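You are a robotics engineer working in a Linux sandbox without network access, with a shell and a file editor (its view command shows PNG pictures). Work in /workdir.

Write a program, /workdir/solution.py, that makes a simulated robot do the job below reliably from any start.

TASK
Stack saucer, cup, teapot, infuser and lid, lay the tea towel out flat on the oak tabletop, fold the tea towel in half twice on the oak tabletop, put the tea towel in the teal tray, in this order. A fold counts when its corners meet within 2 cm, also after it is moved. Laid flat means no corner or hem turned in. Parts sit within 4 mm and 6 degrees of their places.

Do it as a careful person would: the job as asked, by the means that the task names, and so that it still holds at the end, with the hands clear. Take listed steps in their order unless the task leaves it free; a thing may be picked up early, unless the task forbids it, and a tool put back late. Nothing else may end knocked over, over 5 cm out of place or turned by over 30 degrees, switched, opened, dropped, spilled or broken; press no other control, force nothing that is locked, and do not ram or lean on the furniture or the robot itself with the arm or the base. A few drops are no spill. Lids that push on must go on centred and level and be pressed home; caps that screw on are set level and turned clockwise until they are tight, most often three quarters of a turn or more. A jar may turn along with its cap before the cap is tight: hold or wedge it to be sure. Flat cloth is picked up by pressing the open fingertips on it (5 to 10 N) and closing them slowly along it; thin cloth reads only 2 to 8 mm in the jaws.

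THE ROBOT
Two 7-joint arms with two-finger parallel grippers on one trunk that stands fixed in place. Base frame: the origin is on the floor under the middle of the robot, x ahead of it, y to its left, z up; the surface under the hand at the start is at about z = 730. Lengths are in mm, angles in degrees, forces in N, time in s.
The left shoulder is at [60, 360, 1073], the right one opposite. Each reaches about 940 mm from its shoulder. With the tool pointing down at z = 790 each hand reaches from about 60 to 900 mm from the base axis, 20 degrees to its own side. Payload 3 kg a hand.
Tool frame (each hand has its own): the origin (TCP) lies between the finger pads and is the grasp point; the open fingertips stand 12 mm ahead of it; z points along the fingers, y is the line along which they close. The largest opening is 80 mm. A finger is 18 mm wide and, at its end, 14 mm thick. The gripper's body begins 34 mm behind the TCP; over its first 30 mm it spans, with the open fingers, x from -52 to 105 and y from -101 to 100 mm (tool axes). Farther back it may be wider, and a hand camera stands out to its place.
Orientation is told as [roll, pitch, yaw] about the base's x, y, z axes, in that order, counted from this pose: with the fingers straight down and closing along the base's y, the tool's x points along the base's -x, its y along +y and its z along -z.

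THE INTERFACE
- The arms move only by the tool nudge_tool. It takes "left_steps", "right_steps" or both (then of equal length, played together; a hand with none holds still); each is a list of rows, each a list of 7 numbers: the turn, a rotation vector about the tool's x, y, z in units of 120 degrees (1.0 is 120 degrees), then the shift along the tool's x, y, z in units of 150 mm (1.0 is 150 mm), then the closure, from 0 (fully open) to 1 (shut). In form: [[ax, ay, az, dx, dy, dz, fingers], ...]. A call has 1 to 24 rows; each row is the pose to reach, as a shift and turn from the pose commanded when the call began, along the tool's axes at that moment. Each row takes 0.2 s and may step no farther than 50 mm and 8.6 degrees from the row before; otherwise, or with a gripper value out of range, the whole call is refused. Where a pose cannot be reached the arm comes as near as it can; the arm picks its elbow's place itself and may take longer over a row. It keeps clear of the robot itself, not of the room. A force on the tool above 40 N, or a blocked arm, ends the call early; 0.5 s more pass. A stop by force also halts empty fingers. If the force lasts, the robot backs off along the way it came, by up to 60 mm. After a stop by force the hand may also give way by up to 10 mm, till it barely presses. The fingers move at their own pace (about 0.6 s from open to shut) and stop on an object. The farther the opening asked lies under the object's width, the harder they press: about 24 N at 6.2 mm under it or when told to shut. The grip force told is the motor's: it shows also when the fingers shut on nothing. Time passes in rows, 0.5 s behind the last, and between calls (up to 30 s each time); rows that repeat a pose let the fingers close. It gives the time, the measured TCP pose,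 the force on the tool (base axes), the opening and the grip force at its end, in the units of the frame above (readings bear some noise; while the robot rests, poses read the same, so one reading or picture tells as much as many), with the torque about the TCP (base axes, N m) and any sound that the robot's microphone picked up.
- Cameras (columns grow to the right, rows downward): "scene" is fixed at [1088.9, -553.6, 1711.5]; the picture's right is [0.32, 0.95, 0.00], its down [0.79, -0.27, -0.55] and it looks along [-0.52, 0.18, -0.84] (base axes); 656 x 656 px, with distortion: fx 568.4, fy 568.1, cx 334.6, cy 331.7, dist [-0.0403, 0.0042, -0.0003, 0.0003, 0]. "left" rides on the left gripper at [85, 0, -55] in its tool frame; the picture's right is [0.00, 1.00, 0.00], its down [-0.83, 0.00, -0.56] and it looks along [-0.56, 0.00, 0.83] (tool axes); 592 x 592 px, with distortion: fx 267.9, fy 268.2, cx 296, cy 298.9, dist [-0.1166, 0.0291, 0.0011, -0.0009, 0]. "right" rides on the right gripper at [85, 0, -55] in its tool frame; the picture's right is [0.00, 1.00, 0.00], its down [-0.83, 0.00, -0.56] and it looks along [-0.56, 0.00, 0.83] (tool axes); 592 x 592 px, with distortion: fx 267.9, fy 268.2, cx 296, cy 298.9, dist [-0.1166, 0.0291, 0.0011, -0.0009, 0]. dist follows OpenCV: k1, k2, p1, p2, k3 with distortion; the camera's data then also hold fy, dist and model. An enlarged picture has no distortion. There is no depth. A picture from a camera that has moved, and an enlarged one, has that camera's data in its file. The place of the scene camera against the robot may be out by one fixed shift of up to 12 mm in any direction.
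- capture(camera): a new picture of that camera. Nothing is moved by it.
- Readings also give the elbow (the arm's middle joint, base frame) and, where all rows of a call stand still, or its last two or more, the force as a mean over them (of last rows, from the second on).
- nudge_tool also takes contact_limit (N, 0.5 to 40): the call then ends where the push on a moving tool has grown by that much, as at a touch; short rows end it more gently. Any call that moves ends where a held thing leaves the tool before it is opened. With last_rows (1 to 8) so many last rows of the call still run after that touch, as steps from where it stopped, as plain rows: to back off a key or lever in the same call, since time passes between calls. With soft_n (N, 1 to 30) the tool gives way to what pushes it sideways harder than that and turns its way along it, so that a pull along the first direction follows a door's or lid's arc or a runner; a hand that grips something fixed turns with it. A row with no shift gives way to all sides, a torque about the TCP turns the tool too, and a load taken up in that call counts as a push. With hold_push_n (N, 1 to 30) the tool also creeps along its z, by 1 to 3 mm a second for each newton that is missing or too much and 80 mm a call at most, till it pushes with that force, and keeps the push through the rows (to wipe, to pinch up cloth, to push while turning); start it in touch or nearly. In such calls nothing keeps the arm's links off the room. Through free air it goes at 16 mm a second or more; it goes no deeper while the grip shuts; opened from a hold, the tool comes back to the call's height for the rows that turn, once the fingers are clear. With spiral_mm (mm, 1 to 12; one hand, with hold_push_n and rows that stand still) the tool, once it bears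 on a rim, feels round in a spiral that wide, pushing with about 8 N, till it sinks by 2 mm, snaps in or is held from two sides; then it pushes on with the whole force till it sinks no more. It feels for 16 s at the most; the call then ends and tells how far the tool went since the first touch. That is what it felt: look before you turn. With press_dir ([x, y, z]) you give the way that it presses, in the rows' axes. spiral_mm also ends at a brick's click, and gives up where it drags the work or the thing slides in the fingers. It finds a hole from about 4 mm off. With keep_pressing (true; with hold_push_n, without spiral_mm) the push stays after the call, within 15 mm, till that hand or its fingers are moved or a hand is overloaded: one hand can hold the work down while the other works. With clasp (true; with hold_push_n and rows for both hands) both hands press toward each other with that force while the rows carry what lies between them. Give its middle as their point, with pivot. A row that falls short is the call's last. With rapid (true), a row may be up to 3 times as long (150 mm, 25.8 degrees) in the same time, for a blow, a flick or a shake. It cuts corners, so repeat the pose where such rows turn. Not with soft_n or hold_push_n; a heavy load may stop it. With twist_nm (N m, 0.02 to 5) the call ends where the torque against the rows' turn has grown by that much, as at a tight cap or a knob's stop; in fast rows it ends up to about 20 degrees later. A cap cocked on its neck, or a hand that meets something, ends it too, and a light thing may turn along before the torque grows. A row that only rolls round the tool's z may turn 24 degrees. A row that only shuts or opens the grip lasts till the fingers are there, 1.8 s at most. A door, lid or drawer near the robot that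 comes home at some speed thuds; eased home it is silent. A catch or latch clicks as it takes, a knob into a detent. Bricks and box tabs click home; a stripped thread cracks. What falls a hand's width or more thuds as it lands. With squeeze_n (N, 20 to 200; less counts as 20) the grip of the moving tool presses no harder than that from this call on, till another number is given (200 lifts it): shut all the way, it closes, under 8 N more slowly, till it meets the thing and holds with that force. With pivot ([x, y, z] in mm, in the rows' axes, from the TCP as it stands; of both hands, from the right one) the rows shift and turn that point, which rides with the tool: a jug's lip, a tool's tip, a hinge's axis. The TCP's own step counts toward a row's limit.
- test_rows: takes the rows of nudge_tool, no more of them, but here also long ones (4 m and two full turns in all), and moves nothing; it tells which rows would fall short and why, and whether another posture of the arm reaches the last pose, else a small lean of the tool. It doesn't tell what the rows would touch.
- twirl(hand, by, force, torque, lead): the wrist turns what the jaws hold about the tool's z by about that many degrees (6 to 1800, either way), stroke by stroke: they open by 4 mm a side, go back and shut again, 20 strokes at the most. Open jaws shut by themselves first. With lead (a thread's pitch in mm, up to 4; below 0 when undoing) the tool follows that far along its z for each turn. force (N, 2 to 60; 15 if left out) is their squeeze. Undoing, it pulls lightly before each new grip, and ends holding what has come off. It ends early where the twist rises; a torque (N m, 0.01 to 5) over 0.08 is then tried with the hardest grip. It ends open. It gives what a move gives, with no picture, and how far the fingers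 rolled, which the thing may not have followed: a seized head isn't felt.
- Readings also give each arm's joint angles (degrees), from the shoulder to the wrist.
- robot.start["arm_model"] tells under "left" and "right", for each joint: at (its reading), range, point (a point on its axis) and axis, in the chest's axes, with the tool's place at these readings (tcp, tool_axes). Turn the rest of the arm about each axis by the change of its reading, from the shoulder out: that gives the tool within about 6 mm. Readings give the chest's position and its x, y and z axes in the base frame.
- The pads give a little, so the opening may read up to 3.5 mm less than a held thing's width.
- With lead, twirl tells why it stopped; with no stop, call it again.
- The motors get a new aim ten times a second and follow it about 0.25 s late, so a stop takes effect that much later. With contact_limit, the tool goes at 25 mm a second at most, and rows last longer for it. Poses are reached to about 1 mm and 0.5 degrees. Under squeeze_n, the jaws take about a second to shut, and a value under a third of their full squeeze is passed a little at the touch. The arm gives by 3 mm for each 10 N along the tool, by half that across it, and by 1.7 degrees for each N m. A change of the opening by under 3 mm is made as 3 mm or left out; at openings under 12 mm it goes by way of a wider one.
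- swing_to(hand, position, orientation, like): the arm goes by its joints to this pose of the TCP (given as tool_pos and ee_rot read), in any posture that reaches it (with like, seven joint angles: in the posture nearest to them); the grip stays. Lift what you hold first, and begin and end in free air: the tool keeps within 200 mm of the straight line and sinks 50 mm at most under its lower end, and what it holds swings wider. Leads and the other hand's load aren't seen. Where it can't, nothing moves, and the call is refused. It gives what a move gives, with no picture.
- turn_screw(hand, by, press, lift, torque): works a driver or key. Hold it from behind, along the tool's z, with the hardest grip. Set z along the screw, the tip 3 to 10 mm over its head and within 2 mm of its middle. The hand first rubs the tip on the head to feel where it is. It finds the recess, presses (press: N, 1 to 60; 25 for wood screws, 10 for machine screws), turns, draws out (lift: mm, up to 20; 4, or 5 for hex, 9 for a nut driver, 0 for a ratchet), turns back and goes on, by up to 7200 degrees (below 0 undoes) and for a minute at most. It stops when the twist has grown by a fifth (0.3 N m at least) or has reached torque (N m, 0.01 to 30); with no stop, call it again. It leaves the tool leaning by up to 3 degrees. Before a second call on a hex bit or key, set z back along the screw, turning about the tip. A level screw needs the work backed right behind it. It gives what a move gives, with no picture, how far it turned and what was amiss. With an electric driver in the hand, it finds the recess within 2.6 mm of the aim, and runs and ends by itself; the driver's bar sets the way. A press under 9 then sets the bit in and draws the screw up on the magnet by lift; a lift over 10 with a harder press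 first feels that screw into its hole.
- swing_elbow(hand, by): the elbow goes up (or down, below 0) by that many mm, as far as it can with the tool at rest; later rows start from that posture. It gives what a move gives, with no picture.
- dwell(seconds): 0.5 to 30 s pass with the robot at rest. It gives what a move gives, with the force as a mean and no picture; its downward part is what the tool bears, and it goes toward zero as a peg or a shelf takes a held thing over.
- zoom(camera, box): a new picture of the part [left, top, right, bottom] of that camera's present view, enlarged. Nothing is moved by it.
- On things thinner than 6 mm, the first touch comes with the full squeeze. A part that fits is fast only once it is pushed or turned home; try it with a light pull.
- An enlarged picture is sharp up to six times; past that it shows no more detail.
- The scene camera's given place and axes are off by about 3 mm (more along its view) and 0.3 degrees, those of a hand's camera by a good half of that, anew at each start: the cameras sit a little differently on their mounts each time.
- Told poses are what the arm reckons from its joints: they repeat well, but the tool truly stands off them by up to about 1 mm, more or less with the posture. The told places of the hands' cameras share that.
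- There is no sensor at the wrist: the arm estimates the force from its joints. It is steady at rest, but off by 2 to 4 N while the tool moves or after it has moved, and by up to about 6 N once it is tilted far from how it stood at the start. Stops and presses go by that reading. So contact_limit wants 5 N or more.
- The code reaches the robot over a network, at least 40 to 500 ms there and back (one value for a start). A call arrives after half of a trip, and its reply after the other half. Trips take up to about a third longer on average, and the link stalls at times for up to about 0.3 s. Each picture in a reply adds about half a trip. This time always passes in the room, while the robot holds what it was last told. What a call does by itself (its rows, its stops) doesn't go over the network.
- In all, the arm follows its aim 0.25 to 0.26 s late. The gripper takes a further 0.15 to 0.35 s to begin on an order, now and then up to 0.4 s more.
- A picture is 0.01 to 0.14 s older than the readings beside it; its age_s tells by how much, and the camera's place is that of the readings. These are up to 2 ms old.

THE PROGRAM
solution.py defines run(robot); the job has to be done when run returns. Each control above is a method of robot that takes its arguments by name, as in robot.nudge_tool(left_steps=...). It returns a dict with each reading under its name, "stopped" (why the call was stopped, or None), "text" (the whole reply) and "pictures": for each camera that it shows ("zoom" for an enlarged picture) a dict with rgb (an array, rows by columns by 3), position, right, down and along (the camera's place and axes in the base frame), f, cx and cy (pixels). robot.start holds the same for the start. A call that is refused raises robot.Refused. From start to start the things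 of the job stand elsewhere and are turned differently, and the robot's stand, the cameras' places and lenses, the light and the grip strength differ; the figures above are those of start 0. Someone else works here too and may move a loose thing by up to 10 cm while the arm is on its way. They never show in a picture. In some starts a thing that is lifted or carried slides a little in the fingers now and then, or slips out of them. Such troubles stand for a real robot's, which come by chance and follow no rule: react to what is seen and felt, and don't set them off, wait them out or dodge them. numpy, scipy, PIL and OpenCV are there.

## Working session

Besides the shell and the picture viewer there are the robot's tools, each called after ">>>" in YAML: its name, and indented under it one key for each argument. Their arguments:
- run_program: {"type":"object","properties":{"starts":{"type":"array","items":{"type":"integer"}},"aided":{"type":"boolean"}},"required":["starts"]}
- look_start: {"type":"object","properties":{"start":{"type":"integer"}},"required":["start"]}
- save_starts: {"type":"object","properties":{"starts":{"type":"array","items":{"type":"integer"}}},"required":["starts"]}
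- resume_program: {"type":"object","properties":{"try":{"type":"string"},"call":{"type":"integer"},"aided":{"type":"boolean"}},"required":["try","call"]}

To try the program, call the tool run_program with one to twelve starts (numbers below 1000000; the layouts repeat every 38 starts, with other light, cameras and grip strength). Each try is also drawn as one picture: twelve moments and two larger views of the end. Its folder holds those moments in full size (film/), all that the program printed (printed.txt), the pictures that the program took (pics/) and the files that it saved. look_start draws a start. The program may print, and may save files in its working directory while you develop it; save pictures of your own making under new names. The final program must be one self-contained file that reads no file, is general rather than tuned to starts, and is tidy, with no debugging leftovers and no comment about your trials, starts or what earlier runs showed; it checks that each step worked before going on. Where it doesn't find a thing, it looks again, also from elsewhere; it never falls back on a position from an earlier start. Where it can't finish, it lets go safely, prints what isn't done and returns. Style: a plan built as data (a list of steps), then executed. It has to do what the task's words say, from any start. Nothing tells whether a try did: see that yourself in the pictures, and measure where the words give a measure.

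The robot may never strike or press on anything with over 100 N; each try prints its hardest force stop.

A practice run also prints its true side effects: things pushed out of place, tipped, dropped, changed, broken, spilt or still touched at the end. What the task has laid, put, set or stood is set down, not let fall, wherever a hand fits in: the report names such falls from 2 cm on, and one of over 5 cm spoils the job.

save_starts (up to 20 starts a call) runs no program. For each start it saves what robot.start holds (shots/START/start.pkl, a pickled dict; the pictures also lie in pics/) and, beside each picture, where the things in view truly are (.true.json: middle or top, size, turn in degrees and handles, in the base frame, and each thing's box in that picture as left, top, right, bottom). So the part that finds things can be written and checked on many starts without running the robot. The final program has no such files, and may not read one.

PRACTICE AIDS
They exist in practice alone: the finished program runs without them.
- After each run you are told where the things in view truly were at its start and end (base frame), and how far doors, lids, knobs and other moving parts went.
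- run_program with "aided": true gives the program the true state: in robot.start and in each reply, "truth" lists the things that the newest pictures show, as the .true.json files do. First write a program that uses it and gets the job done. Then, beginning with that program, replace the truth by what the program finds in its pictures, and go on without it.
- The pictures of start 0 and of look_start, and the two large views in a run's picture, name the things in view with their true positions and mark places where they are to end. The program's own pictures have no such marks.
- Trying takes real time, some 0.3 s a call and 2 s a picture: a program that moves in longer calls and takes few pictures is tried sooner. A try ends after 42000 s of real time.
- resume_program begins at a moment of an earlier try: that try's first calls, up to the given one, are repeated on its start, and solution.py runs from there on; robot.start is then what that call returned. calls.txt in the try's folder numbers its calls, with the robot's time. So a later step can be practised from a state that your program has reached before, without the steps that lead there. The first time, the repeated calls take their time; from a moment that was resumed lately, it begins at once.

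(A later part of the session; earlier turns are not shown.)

```bash
cd /workdir; wc -l dev/*.py | tail -40; cat dev/b.sh
```

```text
    60 dev/lib0.py
    11 dev/m1.py
    21 dev/m2.py
    54 dev/main.py
    95 dev/mock.py
    10 dev/mont.py
    30 dev/p1.py
     9 dev/p10.py
    10 dev/p11.py
    14 dev/p12.py
    16 dev/p13.py
     8 dev/p14.py
     9 dev/p15.py
    23 dev/p2.py
    25 dev/p3.py
    10 dev/p4.py
     9 dev/p5.py
    18 dev/p6.py
    18 dev/p7.py
     9 dev/p8.py
    16 dev/p9.py
    25 dev/plan1.py
    11 dev/plan2.py
     9 dev/plan3.py
    23 dev/poses.py
    11 dev/show.py
   128 dev/sight.py
   233 dev/stack.py
    22 dev/summ.py
    17 dev/summ2.py
   192 dev/tea.py
    25 dev/top.py
   524 dev/towel.py
   410 dev/towel_061.py
    82 dev/towel_oldfold.py
    18 dev/tv.py
    49 dev/x27.py
    60 dev/x28.py
    58 dev/x29.py
  5582 total
#!/bin/bash
cd /workdir/dev; cat core.py sight.py tea.py job.py stack.py cloth.py towel.py fold.py main.py dbg.py poses.py hooks.py ${1:-dev_main}.py > ../solution.py; python -c "import ast;ast.parse(open('../solution.py').read())"
```

```bash
cd /workdir; cat dev/core.py
```

```text
import re
import time
from contextlib import suppress
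from dataclasses import dataclass, replace
from functools import partial
from itertools import combinations, product

import cv2
import numpy as np
from scipy import ndimage, optimize
from scipy.spatial.transform import Rotation

HANDS = ("left", "right")
TABLE_Z = 730.0
UP = np.array([0.0, 0.0, 1.0])
TOOL_DOWN = np.diag([-1.0, 1.0, -1.0])
SHOULDER = {"left": np.array([60.0, 360.0, 1073.0]), "right": np.array([60.0, -360.0, 1073.0])}
CAMERA_AT = np.array([85.0, 0.0, -55.0])
CAMERA_AXES = np.array([[0.0, 1.0, 0.0], [-0.8281, 0.0, -0.5606], [-0.5606, 0.0, 0.8281]])
TIP = 12.0
OPEN = 80.0
HAND_BODY = np.array([(x, y, z) for x in (-35, 35) for y in (-101, -50, 0, 50, 101) for z in (-34, -100)]
                     + [(x, y, z) for x in (-52, 70, 105) for y in (-22, 22) for z in (-34, -85)]
                     + [(55 * np.cos(a), 55 * np.sin(a), z) for a in np.arange(8) * np.pi / 4 for z in (-140, -210)])
BALLS = np.array([50.0, 50.0, 42.0, 55.0, 62.0, 65.0, 60.0, 60.0, 65.0, 70.0, 85.0])
ELBOW = 8
LEANS = np.array(sorted(np.arange(-36.0, 66.0, 4.0), key=abs))
IMPOSSIBLE = 1e4


# ---------------------------------------------------------------- geometry

def norm(v):
    return np.linalg.norm(v, axis=-1)


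def unit(v):
    v = np.asarray(v, float)
    return v / np.maximum(norm(v), 1e-9)[..., None]


def wrap(angle, period=360.0):
    return (angle + period / 2) % period - period / 2


def heading(v):
    return np.degrees(np.arctan2(v[..., 1], v[..., 0]))


def bearing(angle):
    angle = np.radians(angle)
    return np.stack([np.cos(angle), np.sin(angle), 0.0 * angle], -1)


def lacking(value, wanted, scale=10.0):
    """A cost that grows as a value falls short of what is wanted."""
    return (np.maximum(wanted - value, 0.0) / scale) ** 2


def ramp(x, low, high):
    return np.clip((x - low) / (high - low), 0.0, 1.0)


def at_height(p, z):
    return np.asarray(p, float) * [1.0, 1.0, 0.0] + UP * z


def turn(axis, angle):
    x, y, z = unit(axis)
    cross = np.array([[0.0, -z, y], [z, 0.0, -x], [-y, x, 0.0]])
    return np.eye(3) + np.sin(np.radians(angle)) * cross + (1 - np.cos(np.radians(angle))) * cross @ cross


def tipped(axis):
    """The shortest turn that takes the vertical to this axis."""
    return turn((-axis[1], axis[0], 0.0), np.degrees(np.arccos(np.clip(axis[2], -1, 1))))


def angle_between(a, b):
    return float(np.degrees(Rotation.from_matrix(a.T @ b).magnitude()))


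def tool_axes(yaw, lean=0.0, toward=None):
    """Fingers down at this yaw, then leant so that they point toward the given heading."""
    toward = yaw if toward is None else toward
    return turn(bearing(toward - 90), lean) @ turn(UP, yaw) @ TOOL_DOWN


def yaw_of(axes):
    """The yaw that tool_axes was given for these axes."""
    return heading(tipped(-axes[:, 2]).T @ axes[:, 1]) - 90.0


def other(hand):
    return "left" if hand == "right" else "right"


def azimuth(hand, p):
    return heading(p - SHOULDER[hand])


def wrist_roll(hand, p, yaw):
    """How far the last joint stands from the middle of its range at this yaw (it ends at 164)."""
    return wrap(yaw - azimuth(hand, p) - (45.0 if hand == "right" else -45.0))


def wrist_centre(hand, p, pointing):
    """Where the arm's wrist is when the fingers point this way at p."""
    forearm = unit(bearing(azimuth(hand, p - 207.0 * pointing)) - 0.3 * UP)
    return p - 207.0 * pointing - 88.0 * unit(forearm - pointing * np.sum(forearm * pointing, -1, keepdims=True))


def spare_reach(hand, p, pointing=-UP):
    """How far the arm is from being fully stretched or fully bent."""
    distance = norm(wrist_centre(hand, p, pointing) - SHOULDER[hand])
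    return np.minimum(distance - 228.0, 712.0 - distance)


def strain(hand, p, axes):
    """A cost that grows as a pose nears the limits of the arm and is huge beyond them."""
    spare = (spare_reach(hand, p, axes[:, 2]) / 40.0, (160.0 - abs(wrist_roll(hand, p, yaw_of(axes)))) / 30.0)
    return sum(30.0 * lacking(x, 1.0, 1.0) + (x < 0) * IMPOSSIBLE for x in spare)


def pointing_for_reach(hand, p, aside=0.0):
    """The way the tool points at p with the least lean along the arm, and whether it reaches at all."""
    p, leans = p[..., None, :], np.radians(LEANS)[:, None]
    pointings = unit(bearing(azimuth(hand, p)) * np.sin(leans) - UP * np.cos(leans) + (aside * np.ones(3))[..., None, :])
    spare = np.minimum(spare_reach(hand, p, pointings), 10.0)
    return np.take_along_axis(pointings, np.argmax(spare, -1)[..., None, None], -2)[..., 0, :], spare.max(-1) > 5.0


def leant_for_reach(hand, p, yaw, aside=0.0):
    return tipped(-pointing_for_reach(hand, p, aside)[0]) @ tool_axes(yaw)


def tool_sides(pointing, yaw):
    """The ways from a tool's axis to its camera and along which it closes."""
    across = unit(np.cross(bearing(yaw), pointing))
    return np.cross(across, pointing), across


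def arm_balls(hand, p, pointing, yaw):
    """The middles of balls, with the radii BALLS, that cover the arm from the gripper to the shoulder."""
    shoulder, wrist = SHOULDER[hand], wrist_centre(hand, p, pointing)
    outward, distance = unit(wrist - shoulder), np.clip(norm(wrist - shoulder), 100.0, 718.0)[..., None]
    along = (326.0 ** 2 - 393.0 ** 2 + distance ** 2) / (2 * distance)
    elbow = shoulder + outward * along + unit(UP - outward * outward[..., 2:]) * np.sqrt(326.0 ** 2 - along ** 2)
    body, (camera, across) = p - 66.0 * pointing, tool_sides(pointing, yaw)
    return np.stack(np.broadcast_arrays(body - 62.0 * across, body + 62.0 * across, body + 70.0 * camera,
                                        p - 130.0 * pointing, p - 207.0 * pointing, *np.linspace(wrist, elbow, 4),
                                        (elbow + shoulder) / 2, shoulder), -2)


def posed_balls(hand, p, axes):
    return arm_balls(hand, p, axes[:, 2], yaw_of(axes))


def arm_gap(first, second):
    """How far the balls of two arms stay apart; a single point stands for a shoulder."""
    radii = BALLS[:, None] + BALLS[-second.shape[-2]:]
    return (norm(first[..., :, None, :] - second[..., None, :, :]) - radii).min((-1, -2))


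def crowding(first, second):
    """A cost that grows as the two arms near each other."""
    gap = arm_gap(first, second)
    return lacking(gap, 110.0, 12.0) + (gap < 12.0) * IMPOSSIBLE


def column_cost(balls):
    """A cost that grows as a hand nears the columns that the arms stand on."""
    hand = balls[..., :5, :]
    room = np.min([norm((hand - top)[..., :2]) - BALLS[:5] for top in SHOULDER.values()], 0)
    return lacking(np.maximum(room, hand[..., 2] - 1050.0).min(-1), 125.0, 3.0)


def hand_points(p, axes, gap):
    """Points on the outside of the fingers, the gripper, its camera and the wrist."""
    fingers = [(x, side * (gap / 2 + y), z) for x in (-9, 9) for side in (-1, 1)
               for y, z in ((0, TIP), (14, TIP), (22, -15))]
    return p + np.vstack([fingers, HAND_BODY]) @ axes.T


# ---------------------------------------------------------------- cameras

class View:
    """A picture with its camera model. A hand's camera is given the opening of its fingers.

    tones holds redness, yellowness and brightness, all logarithmic so that shade changes only the last.
    """

    def __init__(self, picture, gap=None):
        self.rgb = np.asarray(picture["rgb"])
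        self.origin = np.asarray(picture["position"], float)
        self.axes = np.array([picture["right"], picture["down"], picture["along"]], float)
        self.focal = np.array([picture["f"], picture.get("fy") or picture["f"]], float)
        self.centre = np.array([picture["cx"], picture["cy"]], float)
        dist = picture.get("dist")
        self.dist = np.zeros(5) if dist is None else np.asarray(dist, float)
        self.gap = gap
        r, g, b = np.moveaxis(np.log(cv2.GaussianBlur(self.rgb.astype(np.float32), (0, 0), 0.7) + 4.0), -1, 0)
        self.tones = np.stack([r - g, g - b, (r + g + b) / 3], -1)

    def distort(self, xy):
        k1, k2, p1, p2, k3 = self.dist
        x, y = xy[..., 0], xy[..., 1]
        r2 = np.minimum(x * x + y * y, 6.0)
        k = 1 + r2 * (k1 + r2 * (k2 + r2 * k3))
        return np.stack([x * k + 2 * p1 * x * y + p2 * (r2 + 2 * x * x),
                         y * k + p1 * (r2 + 2 * y * y) + 2 * p2 * x * y], -1)

    def slopes(self, points):
        local = (np.asarray(points, float) - self.origin) @ self.axes.T
        return local[..., :2] / np.maximum(local[..., 2:], 1e-3)

    def project(self, points):
        return self.distort(self.slopes(points)) * self.focal + self.centre

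    def sample(self, image, points):
        """The image's values at these points, and which of them lie in the picture clear of the hand."""
        xy = self.slopes(points)
        pixels = self.distort(xy) * self.focal + self.centre
        seen = np.all((pixels >= 1) & (pixels <= np.array(self.rgb.shape[1::-1]) - 2), -1)
        if self.gap is not None:
            across, down = np.abs(xy[..., 0]), xy[..., 1]
            beside = across * (100.0 - 45.0 * np.clip(down - 0.3, 0, 1)) - self.gap / 2
            seen &= (down < 0.2) | ((down < 0.72) & ((beside < -3.0) | (beside > 22.0 + 45.0 * (down - 0.2))))
        flat = np.clip(pixels, -9, 9999).reshape(-1, 2).astype(np.float32)
        padded = np.resize(flat, (len(flat) // 1024 + 1, 1024, 2))
        values = cv2.remap(image, padded, None, cv2.INTER_LINEAR, borderMode=cv2.BORDER_REPLICATE)
        return values.reshape(-1, *image.shape[2:])[:len(flat)].reshape(seen.shape + image.shape[2:]), seen


# ---------------------------------------------------------------- motion

class Rig:
    """The robot, driven by absolute poses in the base frame."""

    def __init__(self, robot):
        self.robot = robot
        self.reading = robot.start
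        self.aim = {hand: self.pose(hand) for hand in HANDS}
        self.gap = {hand: self.width(hand) if self.width(hand) > 10 else 0.0 for hand in HANDS}
        self.cast = {}

    def call(self, control, **arguments):
        reply = getattr(self.robot, control)(**arguments)
        if "left_tool_pos" in reply:
            self.reading = reply
        return reply

    def pose(self, hand):
        rotation = Rotation.from_euler("xyz", self.reading[hand + "_ee_rot"], degrees=True)
        return np.array(self.reading[hand + "_tool_pos"], float), rotation.as_matrix() @ TOOL_DOWN

    def width(self, hand):
        return float(self.reading[hand + "_width"])

    def force(self, hand):
        return np.array(self.reading.get(hand + "_mean force", self.reading[hand + "_wrist_force"]), float)

    def view(self, camera, picture):
        view = View(picture, self.width(camera) if camera in HANDS else None)
        view.tones -= self.cast.get(camera, 0.0)
        return view

    def capture(self, camera):
        return self.view(camera, self.call("capture", camera=camera)["pictures"][camera])

    def zoom(self, hand, point, radius):
        """An enlarged picture of the hand's camera that shows so many mm round a point."""
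        p, axes = self.pose(hand)
        lens = View(self.robot.start["pictures"][hand])
        local = CAMERA_AXES @ (axes.T @ (point - p) - CAMERA_AT)
        half = float(np.clip(lens.focal[0] * radius * norm(local) / local[2] ** 2, 50, 290))
        middle = np.clip(lens.distort(local[:2] / local[2]) * lens.focal + lens.centre, half, lens.rgb.shape[0] - half)
        box = [int(x) for x in (*(middle - half), *(middle + half))]
        return self.view(hand, self.call("zoom", camera=hand, box=box)["pictures"]["zoom"])

    def samples(self, legs, step, swing):
        """Cuts legs ({hand: (position, axes, gap)}, None = as before) into rows that the arms may take."""
        hands = [hand for hand in HANDS if any(hand in leg for leg in legs)]
        now = {hand: (*self.aim[hand], self.gap[hand]) for hand in hands}
        rows = []
        for leg in legs:
            goal = {}
            for hand in hands:
                wanted = tuple(leg.get(hand, ())) + (None,) * 3
                goal[hand] = tuple(old if new is None else new for old, new in zip(now[hand], wanted))
            count = leg.get("rows", 1)
            for hand in hands:
                count = max(count, norm(goal[hand][0] - now[hand][0]) / step,
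                            angle_between(now[hand][1], goal[hand][1]) / swing)
            count = int(np.ceil(count - 0.01))
            for share in np.arange(1, count + 1) / max(count, 1):
                row = {}
                for hand in hands:
                    (p, axes, gap), (q, goal_axes, goal_gap) = now[hand], goal[hand]
                    spin = Rotation.from_matrix(axes.T @ goal_axes).as_rotvec()
                    row[hand] = (p + (q - p) * share, axes @ Rotation.from_rotvec(spin * share).as_matrix(),
                                 gap + (goal_gap - gap) * share)
                rows.append(row)
            now = goal
        return rows

    def steps(self, hand, rows):
        """A hand's rows as the robot takes them, with turns that go on past half a round."""
        (origin, base), spin, steps = self.aim[hand], np.zeros(3), []
        for p, axes, gap in (row[hand] for row in rows):
            short = Rotation.from_matrix(base.T @ axes).as_rotvec(degrees=True)
            spin = min(short, short - 360.0 * unit(short), key=lambda option: norm(option - spin))
            closure = np.clip(round(1 - gap / OPEN, 6), 0, 1)
            steps.append([float(v) for v in (*spin / 120.0, *base.T @ (p - origin) / 150.0, closure)])
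        return steps

    def near(self, row, slack):
        """Whether the hands stand within so many mm of a row's poses, and a third as many degrees."""
        return all(norm(self.pose(hand)[0] - p) < slack and angle_between(self.pose(hand)[1], axes) < slack / 3.0
                   for hand, (p, axes, _) in row.items())

    def play(self, legs, step=48.0, swing=8.4, persist=0, slack=15.0, **options):
        """Runs the legs and tells whether the hands got to their end.

        A call ends early where soft cloth shifts in the fingers as if it were lost, or where a row falls a little
        short; persist goes on so many times.
        """
        rows = self.samples(legs, step, swing)
        while rows:
            part, rows = rows[:21], rows[21:]
            reply = self.call("nudge_tool", **{hand + "_steps": self.steps(hand, part) for hand in part[0]}, **options)
            lost = re.search(r"row (\d+).*left the tool", reply["stopped"] or "")
            short = re.search(r"as far as the arm can: row (\d+)", reply["text"])
            exact = self.near(part[-1], 15.0) and not (reply["stopped"] or short or "hold_push_n" in options)
            for hand, (p, axes, gap) in part[-1].items():
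                self.aim[hand], self.gap[hand] = (p, axes) if exact else self.pose(hand), gap
            if reply["stopped"] or not self.near(part[-1], slack):
                done = min(int((lost or short or (0, 1))[1]), len(part))
                if not (persist and (lost or short and not reply["stopped"] and self.near(part[done - 1], 30.0))):
                    return False
                rows, persist = part[done - bool(lost):] + rows, persist - 1
        return True

    def can(self, legs):
        """Whether the arms would get through these legs without coming near each other."""
        gaps = [arm_gap(*(posed_balls(hand, *row.get(hand, self.aim[hand])[:2]) for hand in HANDS))
                for row in [{}] + self.samples(legs, 60.0, 30.0)]
        if min(gaps) < min(5.0, gaps[0] - 3.0):
            return False
        rows = self.samples(legs, 1500.0, 200.0)[:24]
        reply = self.call("test_rows", **{hand + "_steps": self.steps(hand, rows) for hand in rows[0]})
        return not any("would fall short" in key for key in reply)

    def swing(self, hand, p, axes, posture):
        """Goes by the joints to a pose in free air, in the posture nearest to the given one, if there is a way."""
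        orientation = Rotation.from_matrix(axes @ TOOL_DOWN).as_euler("xyz", degrees=True)
        try:
            self.call("swing_to", hand=hand, position=p.tolist(), orientation=orientation.tolist(), like=posture)
        except self.robot.Refused:
            return
        self.aim[hand] = self.pose(hand)

    def raise_elbows(self, *hands):
        """Brings elbows that have drifted sideways back up, where the plans expect them."""
        for hand in hands:
            if norm(self.reading[hand + "_elbow"] - posed_balls(hand, *self.aim[hand])[ELBOW]) > 45.0:
                self.call("swing_elbow", hand=hand, by=120.0)

    def settle(self, *hands):
        """Lets the hands come to rest and counts further steps from where they truly are."""
        self.play([{hand: () for hand in hands}])
        for hand in hands:
            self.aim[hand] = self.pose(hand)

    def route(self, hand, start, goal, gap=None, parts=4):
        """Poses from start to goal that keep off the shoulder and turn the wrist the way its joint allows."""
        ends = [(norm(p[:2] - SHOULDER[hand][:2]), azimuth(hand, p), p[2], wrist_roll(hand, p, yaw_of(axes)),
                 *axes[:, 2]) for p, axes in (start, goal)]
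        poses = []
        for radius, angle, z, roll, *pointing in np.linspace(*np.array(ends), parts + 1)[1:-1]:
            p = at_height(SHOULDER[hand] + bearing(angle) * radius, z)
            yaw = roll - wrist_roll(hand, p, 0.0)
            axes = tipped(-unit(pointing)) @ tool_axes(yaw)
            poses.append((p, axes if spare_reach(hand, p, axes[:, 2]) > 4.0 else leant_for_reach(hand, p, yaw), gap))
        return poses + [(*goal, gap)]

    def move(self, hand, *poses, **options):
        return self.play([{hand: pose} for pose in poses], **options)
```

```bash
cd /workdir; cat dev/towel.py
```

```text
# ---------------------------------------------------------------- finding corners in the air

DIAGONAL = 456.0


def beside(tip, toward, back, up, lean):
    return tip - bearing(toward) * back + UP * up, tool_axes(toward, lean)


def approach(hand, tip):
    """The heading along which a hand can best reach up to a point in the air."""
    swing = np.interp(norm((tip - SHOULDER[hand])[:2]), (350.0, 550.0, 650.0, 750.0), (80.0, 60.0, 42.0, 36.0))
    return azimuth(hand, tip) + (swing if hand == "right" else -swing)


def looking_poses(hand, tip):
    side = 1.0 if hand == "right" else -1.0
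    return [beside(tip, approach(hand, tip) + side * swing, 215.0, 110.0, 85.0) for swing in (22.0, 0.0, -22.0)]


def reaching_poses(tip, toward):
    """Poses that bring the fingers, pointing upward, round a hanging corner from below."""
    return [beside(tip, toward, *place) for place in ((170.0, -30.0, 120.0), (15.0, -40.0, 125.0), (0.0, 20.0, 125.0))]


def legs_to_look(job, hand, tip):
    first, *rest = looking_poses(hand, tip)
    return [{hand: pose} for pose in job.rig.route(hand, job.rig.aim[hand], first, OPEN) + rest]


def hang_up(job, holder, twist):
    """Lifts the towel clear of the table, to where the other hand can reach its lower end. Gives that place."""
    taker, options = other(holder), []
    for u, v, h in product(np.arange(-200.0, -39.0, 40.0), np.arange(-100.0, 261.0, 40.0), (300.0, 345.0, 390.0)):
        tip = job.table.at(u, v, h)
        if pointing_for_reach(holder, tip + UP * DIAGONAL)[1]:
            room = min(arm_room(job, taker, *pose) for pose in reaching_poses(tip, approach(taker, tip))[:2])
            distance = norm((tip - SHOULDER[taker])[:2])
            options.append((norm(tip - job.table.at(-100.0, -20.0, 300.0)) / 10.0 + lacking(room, 60.0, 5.0)
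                            + lacking(130.0, abs(distance - 570.0), 20.0), tip))
    options.sort(key=lambda option: option[0])
    job.rig.raise_elbows(holder)
    for rank in RANKS[RANKS < len(options)]:
        tip = options[rank][1]
        toward = approach(taker, tip)
        stages = [raised(job, [holder], 300.0), {holder: (tip + UP * DIAGONAL, toward + 180.0 + twist)}]
        reaching = [{taker: pose} for pose in reaching_poses(tip, toward)]
        if job.rig.can(legs_through(job, stages) + legs_to_look(job, taker, tip) + reaching):
            note('station', holder, rank, options[rank][0], job.table.local(tip))
            convey(job, stages)
            return tip
    raise Stuck("no place was found to hang the towel")


def find_lowest_corner(job, hand, guess):
    """Looks at the hanging towel from three sides, and again if it ends far from the guess or not plainly in a corner."""
    for last in (False, True):
        legs, views = legs_to_look(job, hand, guess), []
        if not job.rig.can(legs):
            break
        for part in (legs[:-2], legs[-2:-1], legs[-1:]):
            job.rig.play(part + [{hand: ()}])
            views.append(job.rig.capture(hand))
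            note('look', 'low')
        tip, is_corner = lowest_point(views, guess)
        note('lowest', tip, 'low', is_corner, 'length', norm(tip - job.rig.aim[other(hand)][0]))
        if abs(tip[2] - guess[2]) < 110.0 and (is_corner or last):
            return tip, is_corner
        guess = at_height(guess, np.clip(tip[2] - 30.0, guess[2] + 10.0, guess[2] + 170.0))
    raise Failed("the lower end of the hanging towel was not found")


def levelling_legs(job, taker, tip, toward):
    """Legs that swing two hands from one above the other to side by side, with the tools turning downward."""
    holder = other(taker)
    top = job.rig.aim[holder][0]
    span, legs = np.clip(norm(top - tip) - 70.0, 250.0, 370.0), []
    for share in (1 / 3, 2 / 3, 1.0):
        line = bearing(toward) * np.sin(share * np.pi / 2) + UP * np.cos(share * np.pi / 2)
        middle = at_height((top + tip) / 2, np.interp(share, (0, 1), ((top + tip)[2] / 2, tip[2] + 120.0)))
        legs.append(poses_of({taker: (middle - line * span / 2, toward), holder: (middle + line * span / 2, toward + 180.0)}))
        if share < 1.0:
            legs[-1][taker] = beside(middle - line * span / 2, toward, 0.0, 0.0, 125.0 * (1.0 - share))
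    return legs


def take_lowest_corner(job, holder, twist):
    """Hangs the towel from one hand and takes its lowest corner with the other. Gives how far down that hung."""
    rig, taker = job.rig, other(holder)
    tip, is_corner = find_lowest_corner(job, taker, hang_up(job, holder, twist))
    length = norm(tip - rig.aim[holder][0])
    for swing in (0.0, 12.0, -12.0, 24.0, -24.0):
        toward = approach(taker, tip) + swing
        poses, levelling = reaching_poses(tip, toward), levelling_legs(job, taker, tip, toward)
        if min(arm_room(job, taker, *pose) for pose in poses) > 10.0 and rig.can([{taker: pose} for pose in poses] + levelling):
            break
    else:
        raise Failed("the hand does not get to the hanging corner")
    rig.move(taker, *poses[:2])
    rig.move(taker, poses[2], (), (None, None, 0.0), step=22.0)
    note('air', swing, rig.width(taker), 'held', rig.capture(taker))
    if not job.holds(taker):
        rig.move(taker, (None, None, OPEN), *poses[1::-1], looking_poses(taker, tip)[1])
        raise Failed("the hanging corner was not gripped")
    if not rig.play(levelling, step=40.0, persist=3) or not all(map(job.holds, HANDS)):
        raise Failed("the towel slipped out of the fingers")
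    note('level', 'held')
    job.cornered = job.cornered | {taker} if is_corner else job.cornered - {taker}
    return length


def hand_over(job, keeper):
    """Brings both hands close together high above the table and lets one of them go."""
    rig, hand, path = job.rig, other(keeper), ((0.0, 630.0),)
    lays = lays_over(job, np.arange(-260.0, -19.0, 40.0), np.arange(-100.0, 121.0, 40.0), np.arange(-150.0, -29.0, 20.0), 1.0)
    here = {hand: p for hand, (p, _) in rig.aim.items()}
    costs = sum(norm(p - here[hand]) for hand, (p, _) in lays.stages(250.0, path)[0].items()) / 30.0
    costs += lacking(-job.table.outside(TABLE_HALF, lays.at(0.0, 0.0)), 100.0)
    with suppress(Failed):
        convey(job, best_lay(job, "hand the towel over", lays, costs, 250.0, path).stages(250.0, path))
    rig.move(hand, (None, None, OPEN))
    p, axes = rig.aim[hand]
    p = p + unit(p - rig.aim[keeper][0]) * 130.0
    rig.move(hand, (p, leant_for_reach(hand, p, yaw_of(axes))))


# ---------------------------------------------------------------- laying the towel out

SHORT_SPAN = 295.0
FLAT_AT = -73.0
CROWN = ((253.0, 275.0), (245.0, 215.0), (125.0, 150.0), (0.0, 62.0))
SPREAD = ((405.0, 425.0), (400.0, 392.0), (280.0, 320.0), (125.0, 180.0), (50.0, 108.0), (15.0, 62.0), (0.0, 40.0))


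def pinching_cost(job, hand, points, spread):
    """A cost for how badly a hand could pinch at points that may turn out so far from these."""
    return (lacking(spare_reach(hand, at_height(points, TABLE_Z + 14.0)), spread - 15.0)
            + lacking(clear_of_trays(job, points), spread + 45.0, 4.0)
            + lacking(-job.table.outside(TABLE_HALF, points), spread + 15.0, 4.0)
            + lacking(clear_of_china(job, points), spread + 70.0, 6.0))


class Lays:
    """Ways for both hands to lay the towel down, moving square to the line between them with the cloth trailing.

    Each has the middle between the hands at its end, the heading from the left hand to the right one, and each
    hand's yaw against that line.
    """

    def __init__(self, *fields):
        self.fields = np.broadcast_arrays(*fields)
        self.x, self.y, self.angle, self.side, *self.grips = self.fields

    def __getitem__(self, index):
        return Lays(*(field[index] for field in self.fields))

    def at(self, along, back, h=0.0):
        middle = np.stack([self.x, self.y, np.full_like(self.x, TABLE_Z + h)], -1)
        return middle + bearing(self.angle) * along + bearing(self.angle + 90.0 * self.side) * back

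    def onward(self):
        return self.angle - 90.0 * self.side

    def stages(self, span, path):
        return [{hand: (self.at(way * span / 2, back, h), self.angle + grip)
                 for hand, way, grip in zip(HANDS, (-1, 1), self.grips)} for back, h in path]


def lays_over(job, us, vs, angles, side):
    u, v, angle = (x.ravel() for x in np.meshgrid(us, vs, angles))
    return Lays(*job.table.at(u, v).T[:2], job.table.angle + angle, side, 0.0, 0.0)


def best_lay(job, what, lays, costs, span, path, twisting=None):
    """Chooses among lays with their costs, and with yaws that twist the cloth little more than is asked by hand."""
    aim = job.rig.aim
    line = heading(aim["right"][0] - aim["left"][0])
    asked = [(twisting or {}).get(hand, 0.0) for hand in HANDS]
    reach = sum(lacking(spare_reach(hand, p), -60.0, 20.0)
                for stage in lays.stages(span, path[::3]) for hand, (p, _) in stage.items())
    best = np.argsort(costs + reach)[:120, None, None]
    twists = np.meshgrid(*[np.arange(-90.0, 91.0, 30.0)] * 2)
    lays = Lays(*lays[best].fields[:4], *(yaw_of(aim[hand][1]) - line + x + twist for hand, x, twist in zip(HANDS, asked, twists)))
    stages = lays.stages(span, path)
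    costs = costs[best] + sum((twist / 20.0) ** 2 for twist in twists) + sum(stage_cost(job, x) for x in stages) / 3
    for hand, x in zip(HANDS, asked):
        roll = wrist_roll(hand, *stages[0][hand]) - wrist_roll(hand, aim[hand][0], yaw_of(aim[hand][1]))
        costs += IMPOSSIBLE * (np.abs(roll - x) > 190.0)
    lift = raised(job, HANDS, 200.0)
    return lays[choose(job, what, costs, lambda index: legs_through(job, [lift] + lays[index].stages(span, path)))]


def hang_taut(job, lay, path, longest):
    """Lifts the towel to the start of a path and pulls it taut. Gives how far apart the hands then are."""
    span = norm(job.rig.aim["left"][0] - job.rig.aim["right"][0])
    convey(job, [raised(job, HANDS, 200.0)] + lay.stages(np.clip(span - 15.0, 190.0, longest - 85.0), path[:1]))
    return stretch(job, longest)


def across_line(pinches, line):
    """Ways to pinch, with a cost where the pleat would not run along a line."""
    return [(cost + 12.0 * np.sin(np.radians(yaw - heading(line))) ** 2, point, yaw) for cost, point, yaw in pinches]


def take_two(job, pairs):
    """Pinches the best of some pairs (cost, tip, tip) with both hands. Tells whether they got to one."""
    options = []
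    for cost, *tips in pairs:
        for order in (tips, tips[::-1]):
            line = order[1].point - order[0].point
            ways = {hand: across_line(tip.pinches, line) for hand, tip in zip(HANDS, order)}
            turned = lacking(70.0, abs(wrap(heading(line) - job.table.angle + 90.0)), 4.0)
            lifted = crowding(*(arm_balls(hand, tip.point + UP * 200.0, -UP, heading(line)) for hand, tip in zip(HANDS, order)))
            options += [(cost + more + turned + lifted, poses) for more, poses in press_pairs(job, ways, NIP.gap)]
    try:
        poses = reachable(job, [option for option in options if option[0] < 300.0], NIP.gap)
    except Failed:
        return False
    job.respread += 1
    if not pinch(job, poses, NIP):
        raise Failed("the towel was not gripped by both hands")
    return True


def take_anywhere(job, outline):
    """Pinches the towel with one hand, at best on a square corner far from its middle."""
    ways = [(cost + abs(tip.angle - 90.0) / 6.0 + (240.0 - norm(tip.point - outline.middle)) / 4.0, point, yaw)
            for tip in outline.tips() for cost, point, yaw in tip.pinches]
    ways += [(110.0, outline.middle, yaw) for yaw in (0.0, 60.0, 120.0)]
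    if not pinch(job, reachable(job, [x for hand in HANDS for x in press_poses(job, hand, ways, NIP.gap)], NIP.gap), NIP):
        raise Failed("the towel was not gripped")


def next_corner(lays, keeper, back=158.0):
    """Where the corner a short edge from the keeper's lies, once the towel hung by its diagonal has been trailed."""
    return lays.at(105.0 if keeper == "right" else -105.0, back)


def edge_cost(job, keeper, held, yaw, corner, spread):
    """The cost of pinching a corner while the keeper holds the one next to it."""
    hand, line = other(keeper), heading(held - corner)
    pinches = [stage_cost(job, {hand: (at_height(corner, TABLE_Z + 14.0), line + half_turn), keeper: (held, yaw)})
               for half_turn in (0.0, 180.0)]
    return pinching_cost(job, hand, corner, spread) + np.minimum(*pinches) / 2


def crown_plans(job):
    """For each hand as the keeper: the least cost, and the ways with their costs, to trail the two free corners.

    Which of them comes out on top changes with the keeper and with the way of trailing, so a choice that has
    failed is not made again at once.
    """
    grid = np.meshgrid(np.arange(-220.0, 161.0, 20.0), np.arange(-180.0, 101.0, 20.0), np.arange(-135.0, -44.0, 15.0), (1.0, -1.0))
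    u, v, angle, side = (x.ravel() for x in grid)
    every = Lays(*job.table.at(u, v).T[:2], job.table.angle + angle, side, 0.0, 180.0)
    plans = []
    for keeper in HANDS:
        touchdown = next_corner(every, keeper, CROWN[1][0] + 15.0)
        costs = lacking(np.minimum(-job.table.outside(TABLE_HALF, touchdown), clear_of_trays(job, touchdown)), 50.0, 4.0)
        costs += np.abs(angle + 90.0) / 10.0 + 60.0 * (keeper not in job.cornered) + 70.0 * (winding(keeper, side) == job.winding)
        for (back, h), along in product(CROWN, np.linspace(-230.0, 230.0, 9)):
            hem = every.at(along, back, h - min(h, 222.0, 380.0 - 1.45 * abs(along)))
            costs += lacking(clear_of_china(job, hem), 45.0, 5.0)
        best = np.argsort(costs + pinching_cost(job, other(keeper), next_corner(every, keeper), 40.0))[:900]
        lays = every[best]
        stages = lays.stages(450.0, CROWN)
        costs = costs[best] + edge_cost(job, keeper, *stages[-1][keeper], next_corner(lays, keeper), 40.0)
        whole = costs + sum(stage_cost(job, stages[i]) for i in (0, 2, 3)) / 3
        best = np.argsort(whole)[:100]
        plans.append((whole.min(), keeper, lays[best], costs[best]))
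    return plans


def winding(keeper, side):
    return side if keeper == "left" else -side


def lay_crown(job, keeper, lays, costs):
    """Pulls the diagonal taut and trails the corners that hang below it on the table.

    Gives where the corner next to the keeper should lie.
    """
    lay = best_lay(job, "hang the towel by its diagonal", lays, costs, 450.0, CROWN)
    span = hang_taut(job, lay, CROWN, 475.0) - 8.0
    note('crown', 'held', keeper, lay.side)
    if span > 454.0:
        job.cornered = set(HANDS)
    convey(job, lay.stages(span, CROWN), step=30.0)
    job.winding = winding(keeper, lay.side)
    return next_corner(lay, keeper)


def lean_away(job, keeper, place):
    """Leans the keeper's tool so that its arm leaves room over a place."""
    p, axes = job.rig.aim[keeper]
    for aside in (0.5, 0.25):
        leant = leant_for_reach(keeper, p, yaw_of(axes), unit(at_height(place - p, 0.0)) * aside)
        if job.clearance(p, leant, 0.0, job.posts()) > 20.0 and job.rig.can([{keeper: (p, leant)}]):
            job.rig.move(keeper, (p, leant))
            return


def make_room(job, keeper, corner):
    """Moves the keeper so that the other hand can pinch a corner, drawing that along if need be. Gives its new place."""
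    job.park(other(keeper))
    p, axes = job.rig.aim[keeper]
    places = Frame(p, 0.0).grid(160.0, 160.0, 20.0, 62.0)
    away = at_height(places - corner, 0.0)
    drawn = np.maximum(norm(away) - 238.0, 0.0)
    corners = corner + unit(away) * drawn[..., None]
    stage = {keeper: (places, yaw_of(axes) + wrap(heading(away) - heading(p - corner)))}
    costs = edge_cost(job, keeper, *stage[keeper], corners, 15.0) + norm(places - p) / 8.0 + drawn / 5.0 + lacking(norm(away), 215.0)
    index = choose(job, "make room at the towel's corner", costs, lambda index: legs_through(job, [candidate(index, costs.shape, stage)]))
    convey(job, [candidate(index, costs.shape, stage)], step=25.0)
    return corners[index]


def take_next_corner(job, keeper, place):
    """Lets the other hand go and pinches with it the corner that lies near a place."""
    hand, grip, cramped = other(keeper), NIP, False
    for _ in range(3):
        lean_away(job, keeper, place)
        release(job, [hand] if job.rig.gap[hand] < OPEN else [])
        held = at_height(job.rig.aim[keeper][0], TABLE_Z)
        tips = Outline([job.look(place, 340.0)], job.table).tips()
        note('tips', job.table.local(place), [(job.table.local(tip.point)[:2].astype(int), int(tip.angle)) for tip in tips], 'towel')
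        tips = [tip for tip in tips if 125.0 < norm(tip.point - held) < 280.0 and norm(tip.point - place) < 100.0 and tip.angle < 125.0]
        if not tips:
            raise Failed("the towel's next corner did not show")
        tip = min(tips, key=lambda tip: norm(tip.point - place) + 2.0 * abs(tip.angle - 90.0))
        options = press_poses(job, hand, across_line(tip.pinches, tip.point - held), grip.gap)
        try:
            poses = reachable(job, [option for option in options if cramped or option[0] < 110.0], grip.gap)
        except Failed:
            place, cramped = make_room(job, keeper, tip.point), True
            continue
        if pinch(job, poses, grip):
            return
        place, grip = tip.point, WIDE_NIP
    raise Failed("the towel's next corner was not gripped")


def lane(job):
    """The line between the trays, as a place along the table's v, that the towel is best laid along and folded on."""
    vs = np.arange(-120.0, 120.0, 4.0)
    lines = job.table.at(np.linspace(-270.0, 120.0, 14), vs[:, None])
    room = clear_of_trays(job, lines).min(1)
    costs = lacking(room, TOWEL[1] / 2 + 45.0, 20.0) + lacking(room, TOWEL[1] / 2 + 10.0, 1.0)
    costs += creasing_cost(job, job.table.at(FLAT_AT, vs), np.full_like(vs, job.table.angle + 90.0), TOWEL[1]) / 4.0
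    return vs[np.argmin(costs)]


def spread(job, keeper=None):
    """Draws the towel by the two held corners onto the table, and lets them drop just past its near edge.

    If it does not come out in its full width, a corner that was taken in the air may be twisted: it is turned.
    """
    middle = lane(job)
    lays = lays_over(job, np.arange(-342.0, -279.0, 12.0), middle + np.arange(-48.0, 25.0, 12.0), -90.0, 1.0)
    u, v, _ = job.table.local(lays.at(0.0, 0.0)).T
    costs = np.abs(u + 318.0) / 2.0 + np.abs(v - middle) / 2.0
    costs += lacking(clear_of_trays(job, job.table.at(-100.0, v)), TOWEL[1] / 2 + 10.0, 3.0)
    for twist in (0.0, -150.0, 300.0) if keeper else (0.0,):
        lay = best_lay(job, "spread the towel", lays, costs, 235.0, SPREAD, {keeper: twist * job.winding})
        span = hang_taut(job, lay, SPREAD, SHORT_SPAN + 10.0)
        if span > SHORT_SPAN:
            raise Failed("the hands did not have a short edge of the towel")
        note('edge', 'held', keeper, twist * job.winding, [int(wrap(g)) for g in lay.grips])
        convey(job, lay.stages(span - 6.0, SPREAD), step=30.0)
        job.towel = lay.at(0.0, 200.0)
        width = scene_width(job, Frame(lay.at(0.0, 275.0), job.table.angle))
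        note('share', width, 'towel')
        if width > TOWEL[1] - 35.0:
            break
        convey(job, lay.stages(span - 6.0, SPREAD[2::-1]))
    else:
        raise Failed("the towel did not open on the table")
    job.winding = 0.0
    apart = lay.stages(span + 60.0, ((-8.0, 48.0),))
    clear = all(job.clearance(*pose, 50.0, job.posts()) > 15.0 for pose in poses_of(apart[0]).values())
    release(job, HANDS, 50.0, apart * clear)


def slide(job, ways, shift, turned=0.0):
    """Presses on the cloth in one of some ways (a cost, the middle, the yaw) and slides it, turning as well."""
    posts, options = job.posts(), []
    for hand in HANDS:
        for cost, poses in press_poses(job, hand, ways, OPEN):
            p, axes = poses[hand]
            final = turn(UP, turned) @ axes
            if abs(wrist_roll(hand, p + shift, yaw_of(final)) - wrist_roll(hand, p, yaw_of(axes)) - turned) < 120.0:
                options.append((cost + job.pose_cost(hand, p + shift, final, OPEN, posts), poses))
    poses = reachable(job, options, OPEN)
    (hand, (_, axes)), = poses.items()
    press(job, poses, OPEN, 6.5)
    job.rig.move(hand, (job.rig.aim[hand][0] + shift, turn(UP, turned) @ axes), (), step=13.0, swing=7.0,
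                 hold_push_n=6.5, press_dir=[float(x) for x in -axes[2]])
    release(job, [hand], OPEN)


def draw_onto_table(job):
    """Draws the towel by its far end until the near end has come up over the table's edge."""
    outline = see_towel(job)
    note('laid', outline, 'towel')
    u, v, _ = job.table.local(outline.rim).T
    if u.max() < -170.0:
        raise Failed("too little of the towel lay on the table")
    middles = [np.mean([v[band].min(), v[band].max()]) if band.any() else 0.0
               for band in (np.abs(u - u.max() + 60.0) < 30.0, np.abs(u + 240.0) < 20.0)]
    end = np.median(u[(u > u.max() - 90.0) & (np.abs(v - middles[0]) < 60.0) | (u == u.max())])
    skew = np.clip(np.degrees(np.arctan2(middles[0] - middles[1], max(end + 180.0, 150.0))), -10.0, 10.0)
    point = job.table.at(end - 20.0, middles[0])
    goal = job.table.at(FLAT_AT + TOWEL[0] / 2 - 20.0, np.clip(lane(job), middles[0] - 25.0, middles[0] + 25.0))
    note('draw', skew, job.table.local(point), job.table.local(goal))
    slide(job, [(0.0, point, job.table.angle + skew)], goal - point, -skew)
    job.towel = goal - job.table.u * 180.0


def set_down_cloth(job):
    """Opens the hands, after laying whatever cloth they hold on the free part of the table."""
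    holders = sorted((hand for hand in HANDS if job.holds(hand)), key=lambda hand: spare_reach(hand, job.table.at(-100.0, 0.0, 50.0)))
    release(job, [hand for hand in HANDS if hand not in holders[-1:] and job.rig.gap[hand] < OPEN], OPEN)
    for hand in holders[-1:]:
        job.park(other(hand))
        ends = job.table.grid(200.0, 120.0, 20.0)[:, :, None]
        yaws = yaw_of(job.rig.aim[hand][1]) + np.array([0.0, -60.0, 60.0])
        stages = [{hand: (ends + job.table.u * u + UP * h, yaws)} for u, h in ((160.0, 470.0), (150.0, 330.0), (0.0, 35.0))]
        costs = sum(stage_cost(job, stage) for stage in stages) + norm(ends - job.table.at(-150.0, -20.0)) / 5.0
        costs += lacking(clear_of_china(job, ends), 130.0) + lacking(-job.table.outside(TABLE_HALF, ends), 80.0)
        lift = raised(job, [hand], 300.0)

        def legs_of(index):
            return legs_through(job, [lift] + [candidate(index, costs.shape, stage) for stage in stages])

        with suppress(Failed):
            job.rig.play(legs_of(choose(job, "set the towel down", costs, legs_of)), step=35.0, persist=4)
        job.towel = at_height(job.rig.aim[hand][0], TABLE_Z) + job.table.u * 80.0
        release(job, [hand], OPEN)


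def short_edges(outline):
    """Pairs of square corners, with costs, that lie a short edge apart on a towel that is mostly open."""
    pairs = []
    for a, b in combinations(outline.tips(), 2):
        flaws = abs(norm(a.point - b.point) - TOWEL[1]), abs(a.angle - 90.0), abs(b.angle - 90.0)
        depth = abs(np.cross(unit(a.point - b.point), outline.middle - a.point)[2])
        if outline.area > 0.65 * TOWEL.prod() and flaws[0] < 40.0 and max(flaws[1:]) < 22.0 and depth > 145.0:
            pairs.append((sum(flaws) / 2.0, a, b))
    return pairs


def take_short_edge(job):
    """From the towel in one hand or both, gets to both holding the ends of a short edge. Gives the keeper."""
    holder = max((hand for hand in HANDS if job.holds(hand)), key=lambda hand: hand in job.cornered)
    for count in range(4):
        if job.holds(other(holder)):
            hand_over(job, holder)
        elif job.rig.gap[other(holder)] < OPEN:
            release(job, [other(holder)], OPEN)
            job.park(other(holder))
        length = take_lowest_corner(job, holder, (-70.0, 0.0, 70.0)[job.rounds % 3])
        holder = other(holder)
        if length > 410.0 - 10.0 * count:
            plans = crown_plans(job)
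            cost, keeper, lays, costs = min(plans, key=lambda plan: plan[0])
            note('crown cost', [plan[0] for plan in plans], sorted(job.cornered), job.winding)
            if keeper in job.cornered or count:
                take_next_corner(job, keeper, lay_crown(job, keeper, lays, costs))
                return keeper
    raise Failed("the towel did not hang open")


def far_edge(job, outline):
    """The same for the far end of a towel that is nearly flat. Spread by that end, it is turned over."""
    frame, size = outline.box(job.table.angle)
    tips = []
    for side in (-1.0, 1.0):
        point = outline.rim[np.argmin(norm(outline.rim - frame.at(size[0] / 2, side * size[1] / 2)))]
        middle = point - frame.u * 30.0 - frame.v * side * 12.0
        tips.append(Tip(point, 90.0, [(abs(skew) / 4.0, middle, frame.angle + 90.0 + skew) for skew in (0.0, -20.0, 20.0)]))
    nearly_flat = outline.area > 0.85 * TOWEL.prod() and size[0] > size[1] and norm(tips[0].point - tips[1].point) > 215.0
    return [(0.0, *tips)] * bool(nearly_flat)


def open_out(job):
    """One round of getting a short edge into the hands and spreading the towel by it."""
    job.rounds, keeper = job.rounds + 1, None
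    if len(job.free_hands()) < 2:
        keeper = take_short_edge(job)
    elif not (job.respread < 2 and take_two(job, far_edge(job, job.outline))
              or job.respread == 0 and take_two(job, short_edges(job.outline))):
        job.respread = 0
        take_anywhere(job, job.outline)
        keeper = take_short_edge(job)
    spread(job, keeper)
    draw_onto_table(job)


def lies_flat(job):
    """Looks at the towel from right above and tells whether it lies on the tabletop with nothing turned in."""
    job.outline = see_towel(job, closely=True)
    frame, size = job.outline.box(job.table.angle)
    corners, deepest = job.outline.dents(frame, size)
    note('flat', job.table.local(frame.centre), frame.angle - job.table.angle, size, corners, deepest, job.outline.bluntness(frame, size), 'towel')
    on_top = job.table.outside(TABLE_HALF, job.outline.rim).max() < 6.0 and clear_of_trays(job, job.outline.rim).min() > -6.0
    straight = np.all(size > TOWEL - 6.0) and corners.max() < 18.0 and deepest < 13.0
    return on_top and straight and job.outline.bluntness(frame, size).max() < 7.0


def lay_flat(job):
    """Opens the towel out once, from however it lies or hangs, and checks it."""
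    stuck = sum(isinstance(failure, Stuck) for failure in job.failures[-2:]) == 2
    if stuck or len(job.failures) > 3 or job.crease is not None:
        job.crease = None
        set_down_cloth(job)
    if len(job.free_hands()) == 2:
        job.failures.clear()
        release(job, [hand for hand in HANDS if job.rig.gap[hand] < OPEN], OPEN)
        job.outline = job.outline or see_towel(job)
    open_out(job)
    if not lies_flat(job):
        raise Failed("a corner or hem of the towel is turned in")
```

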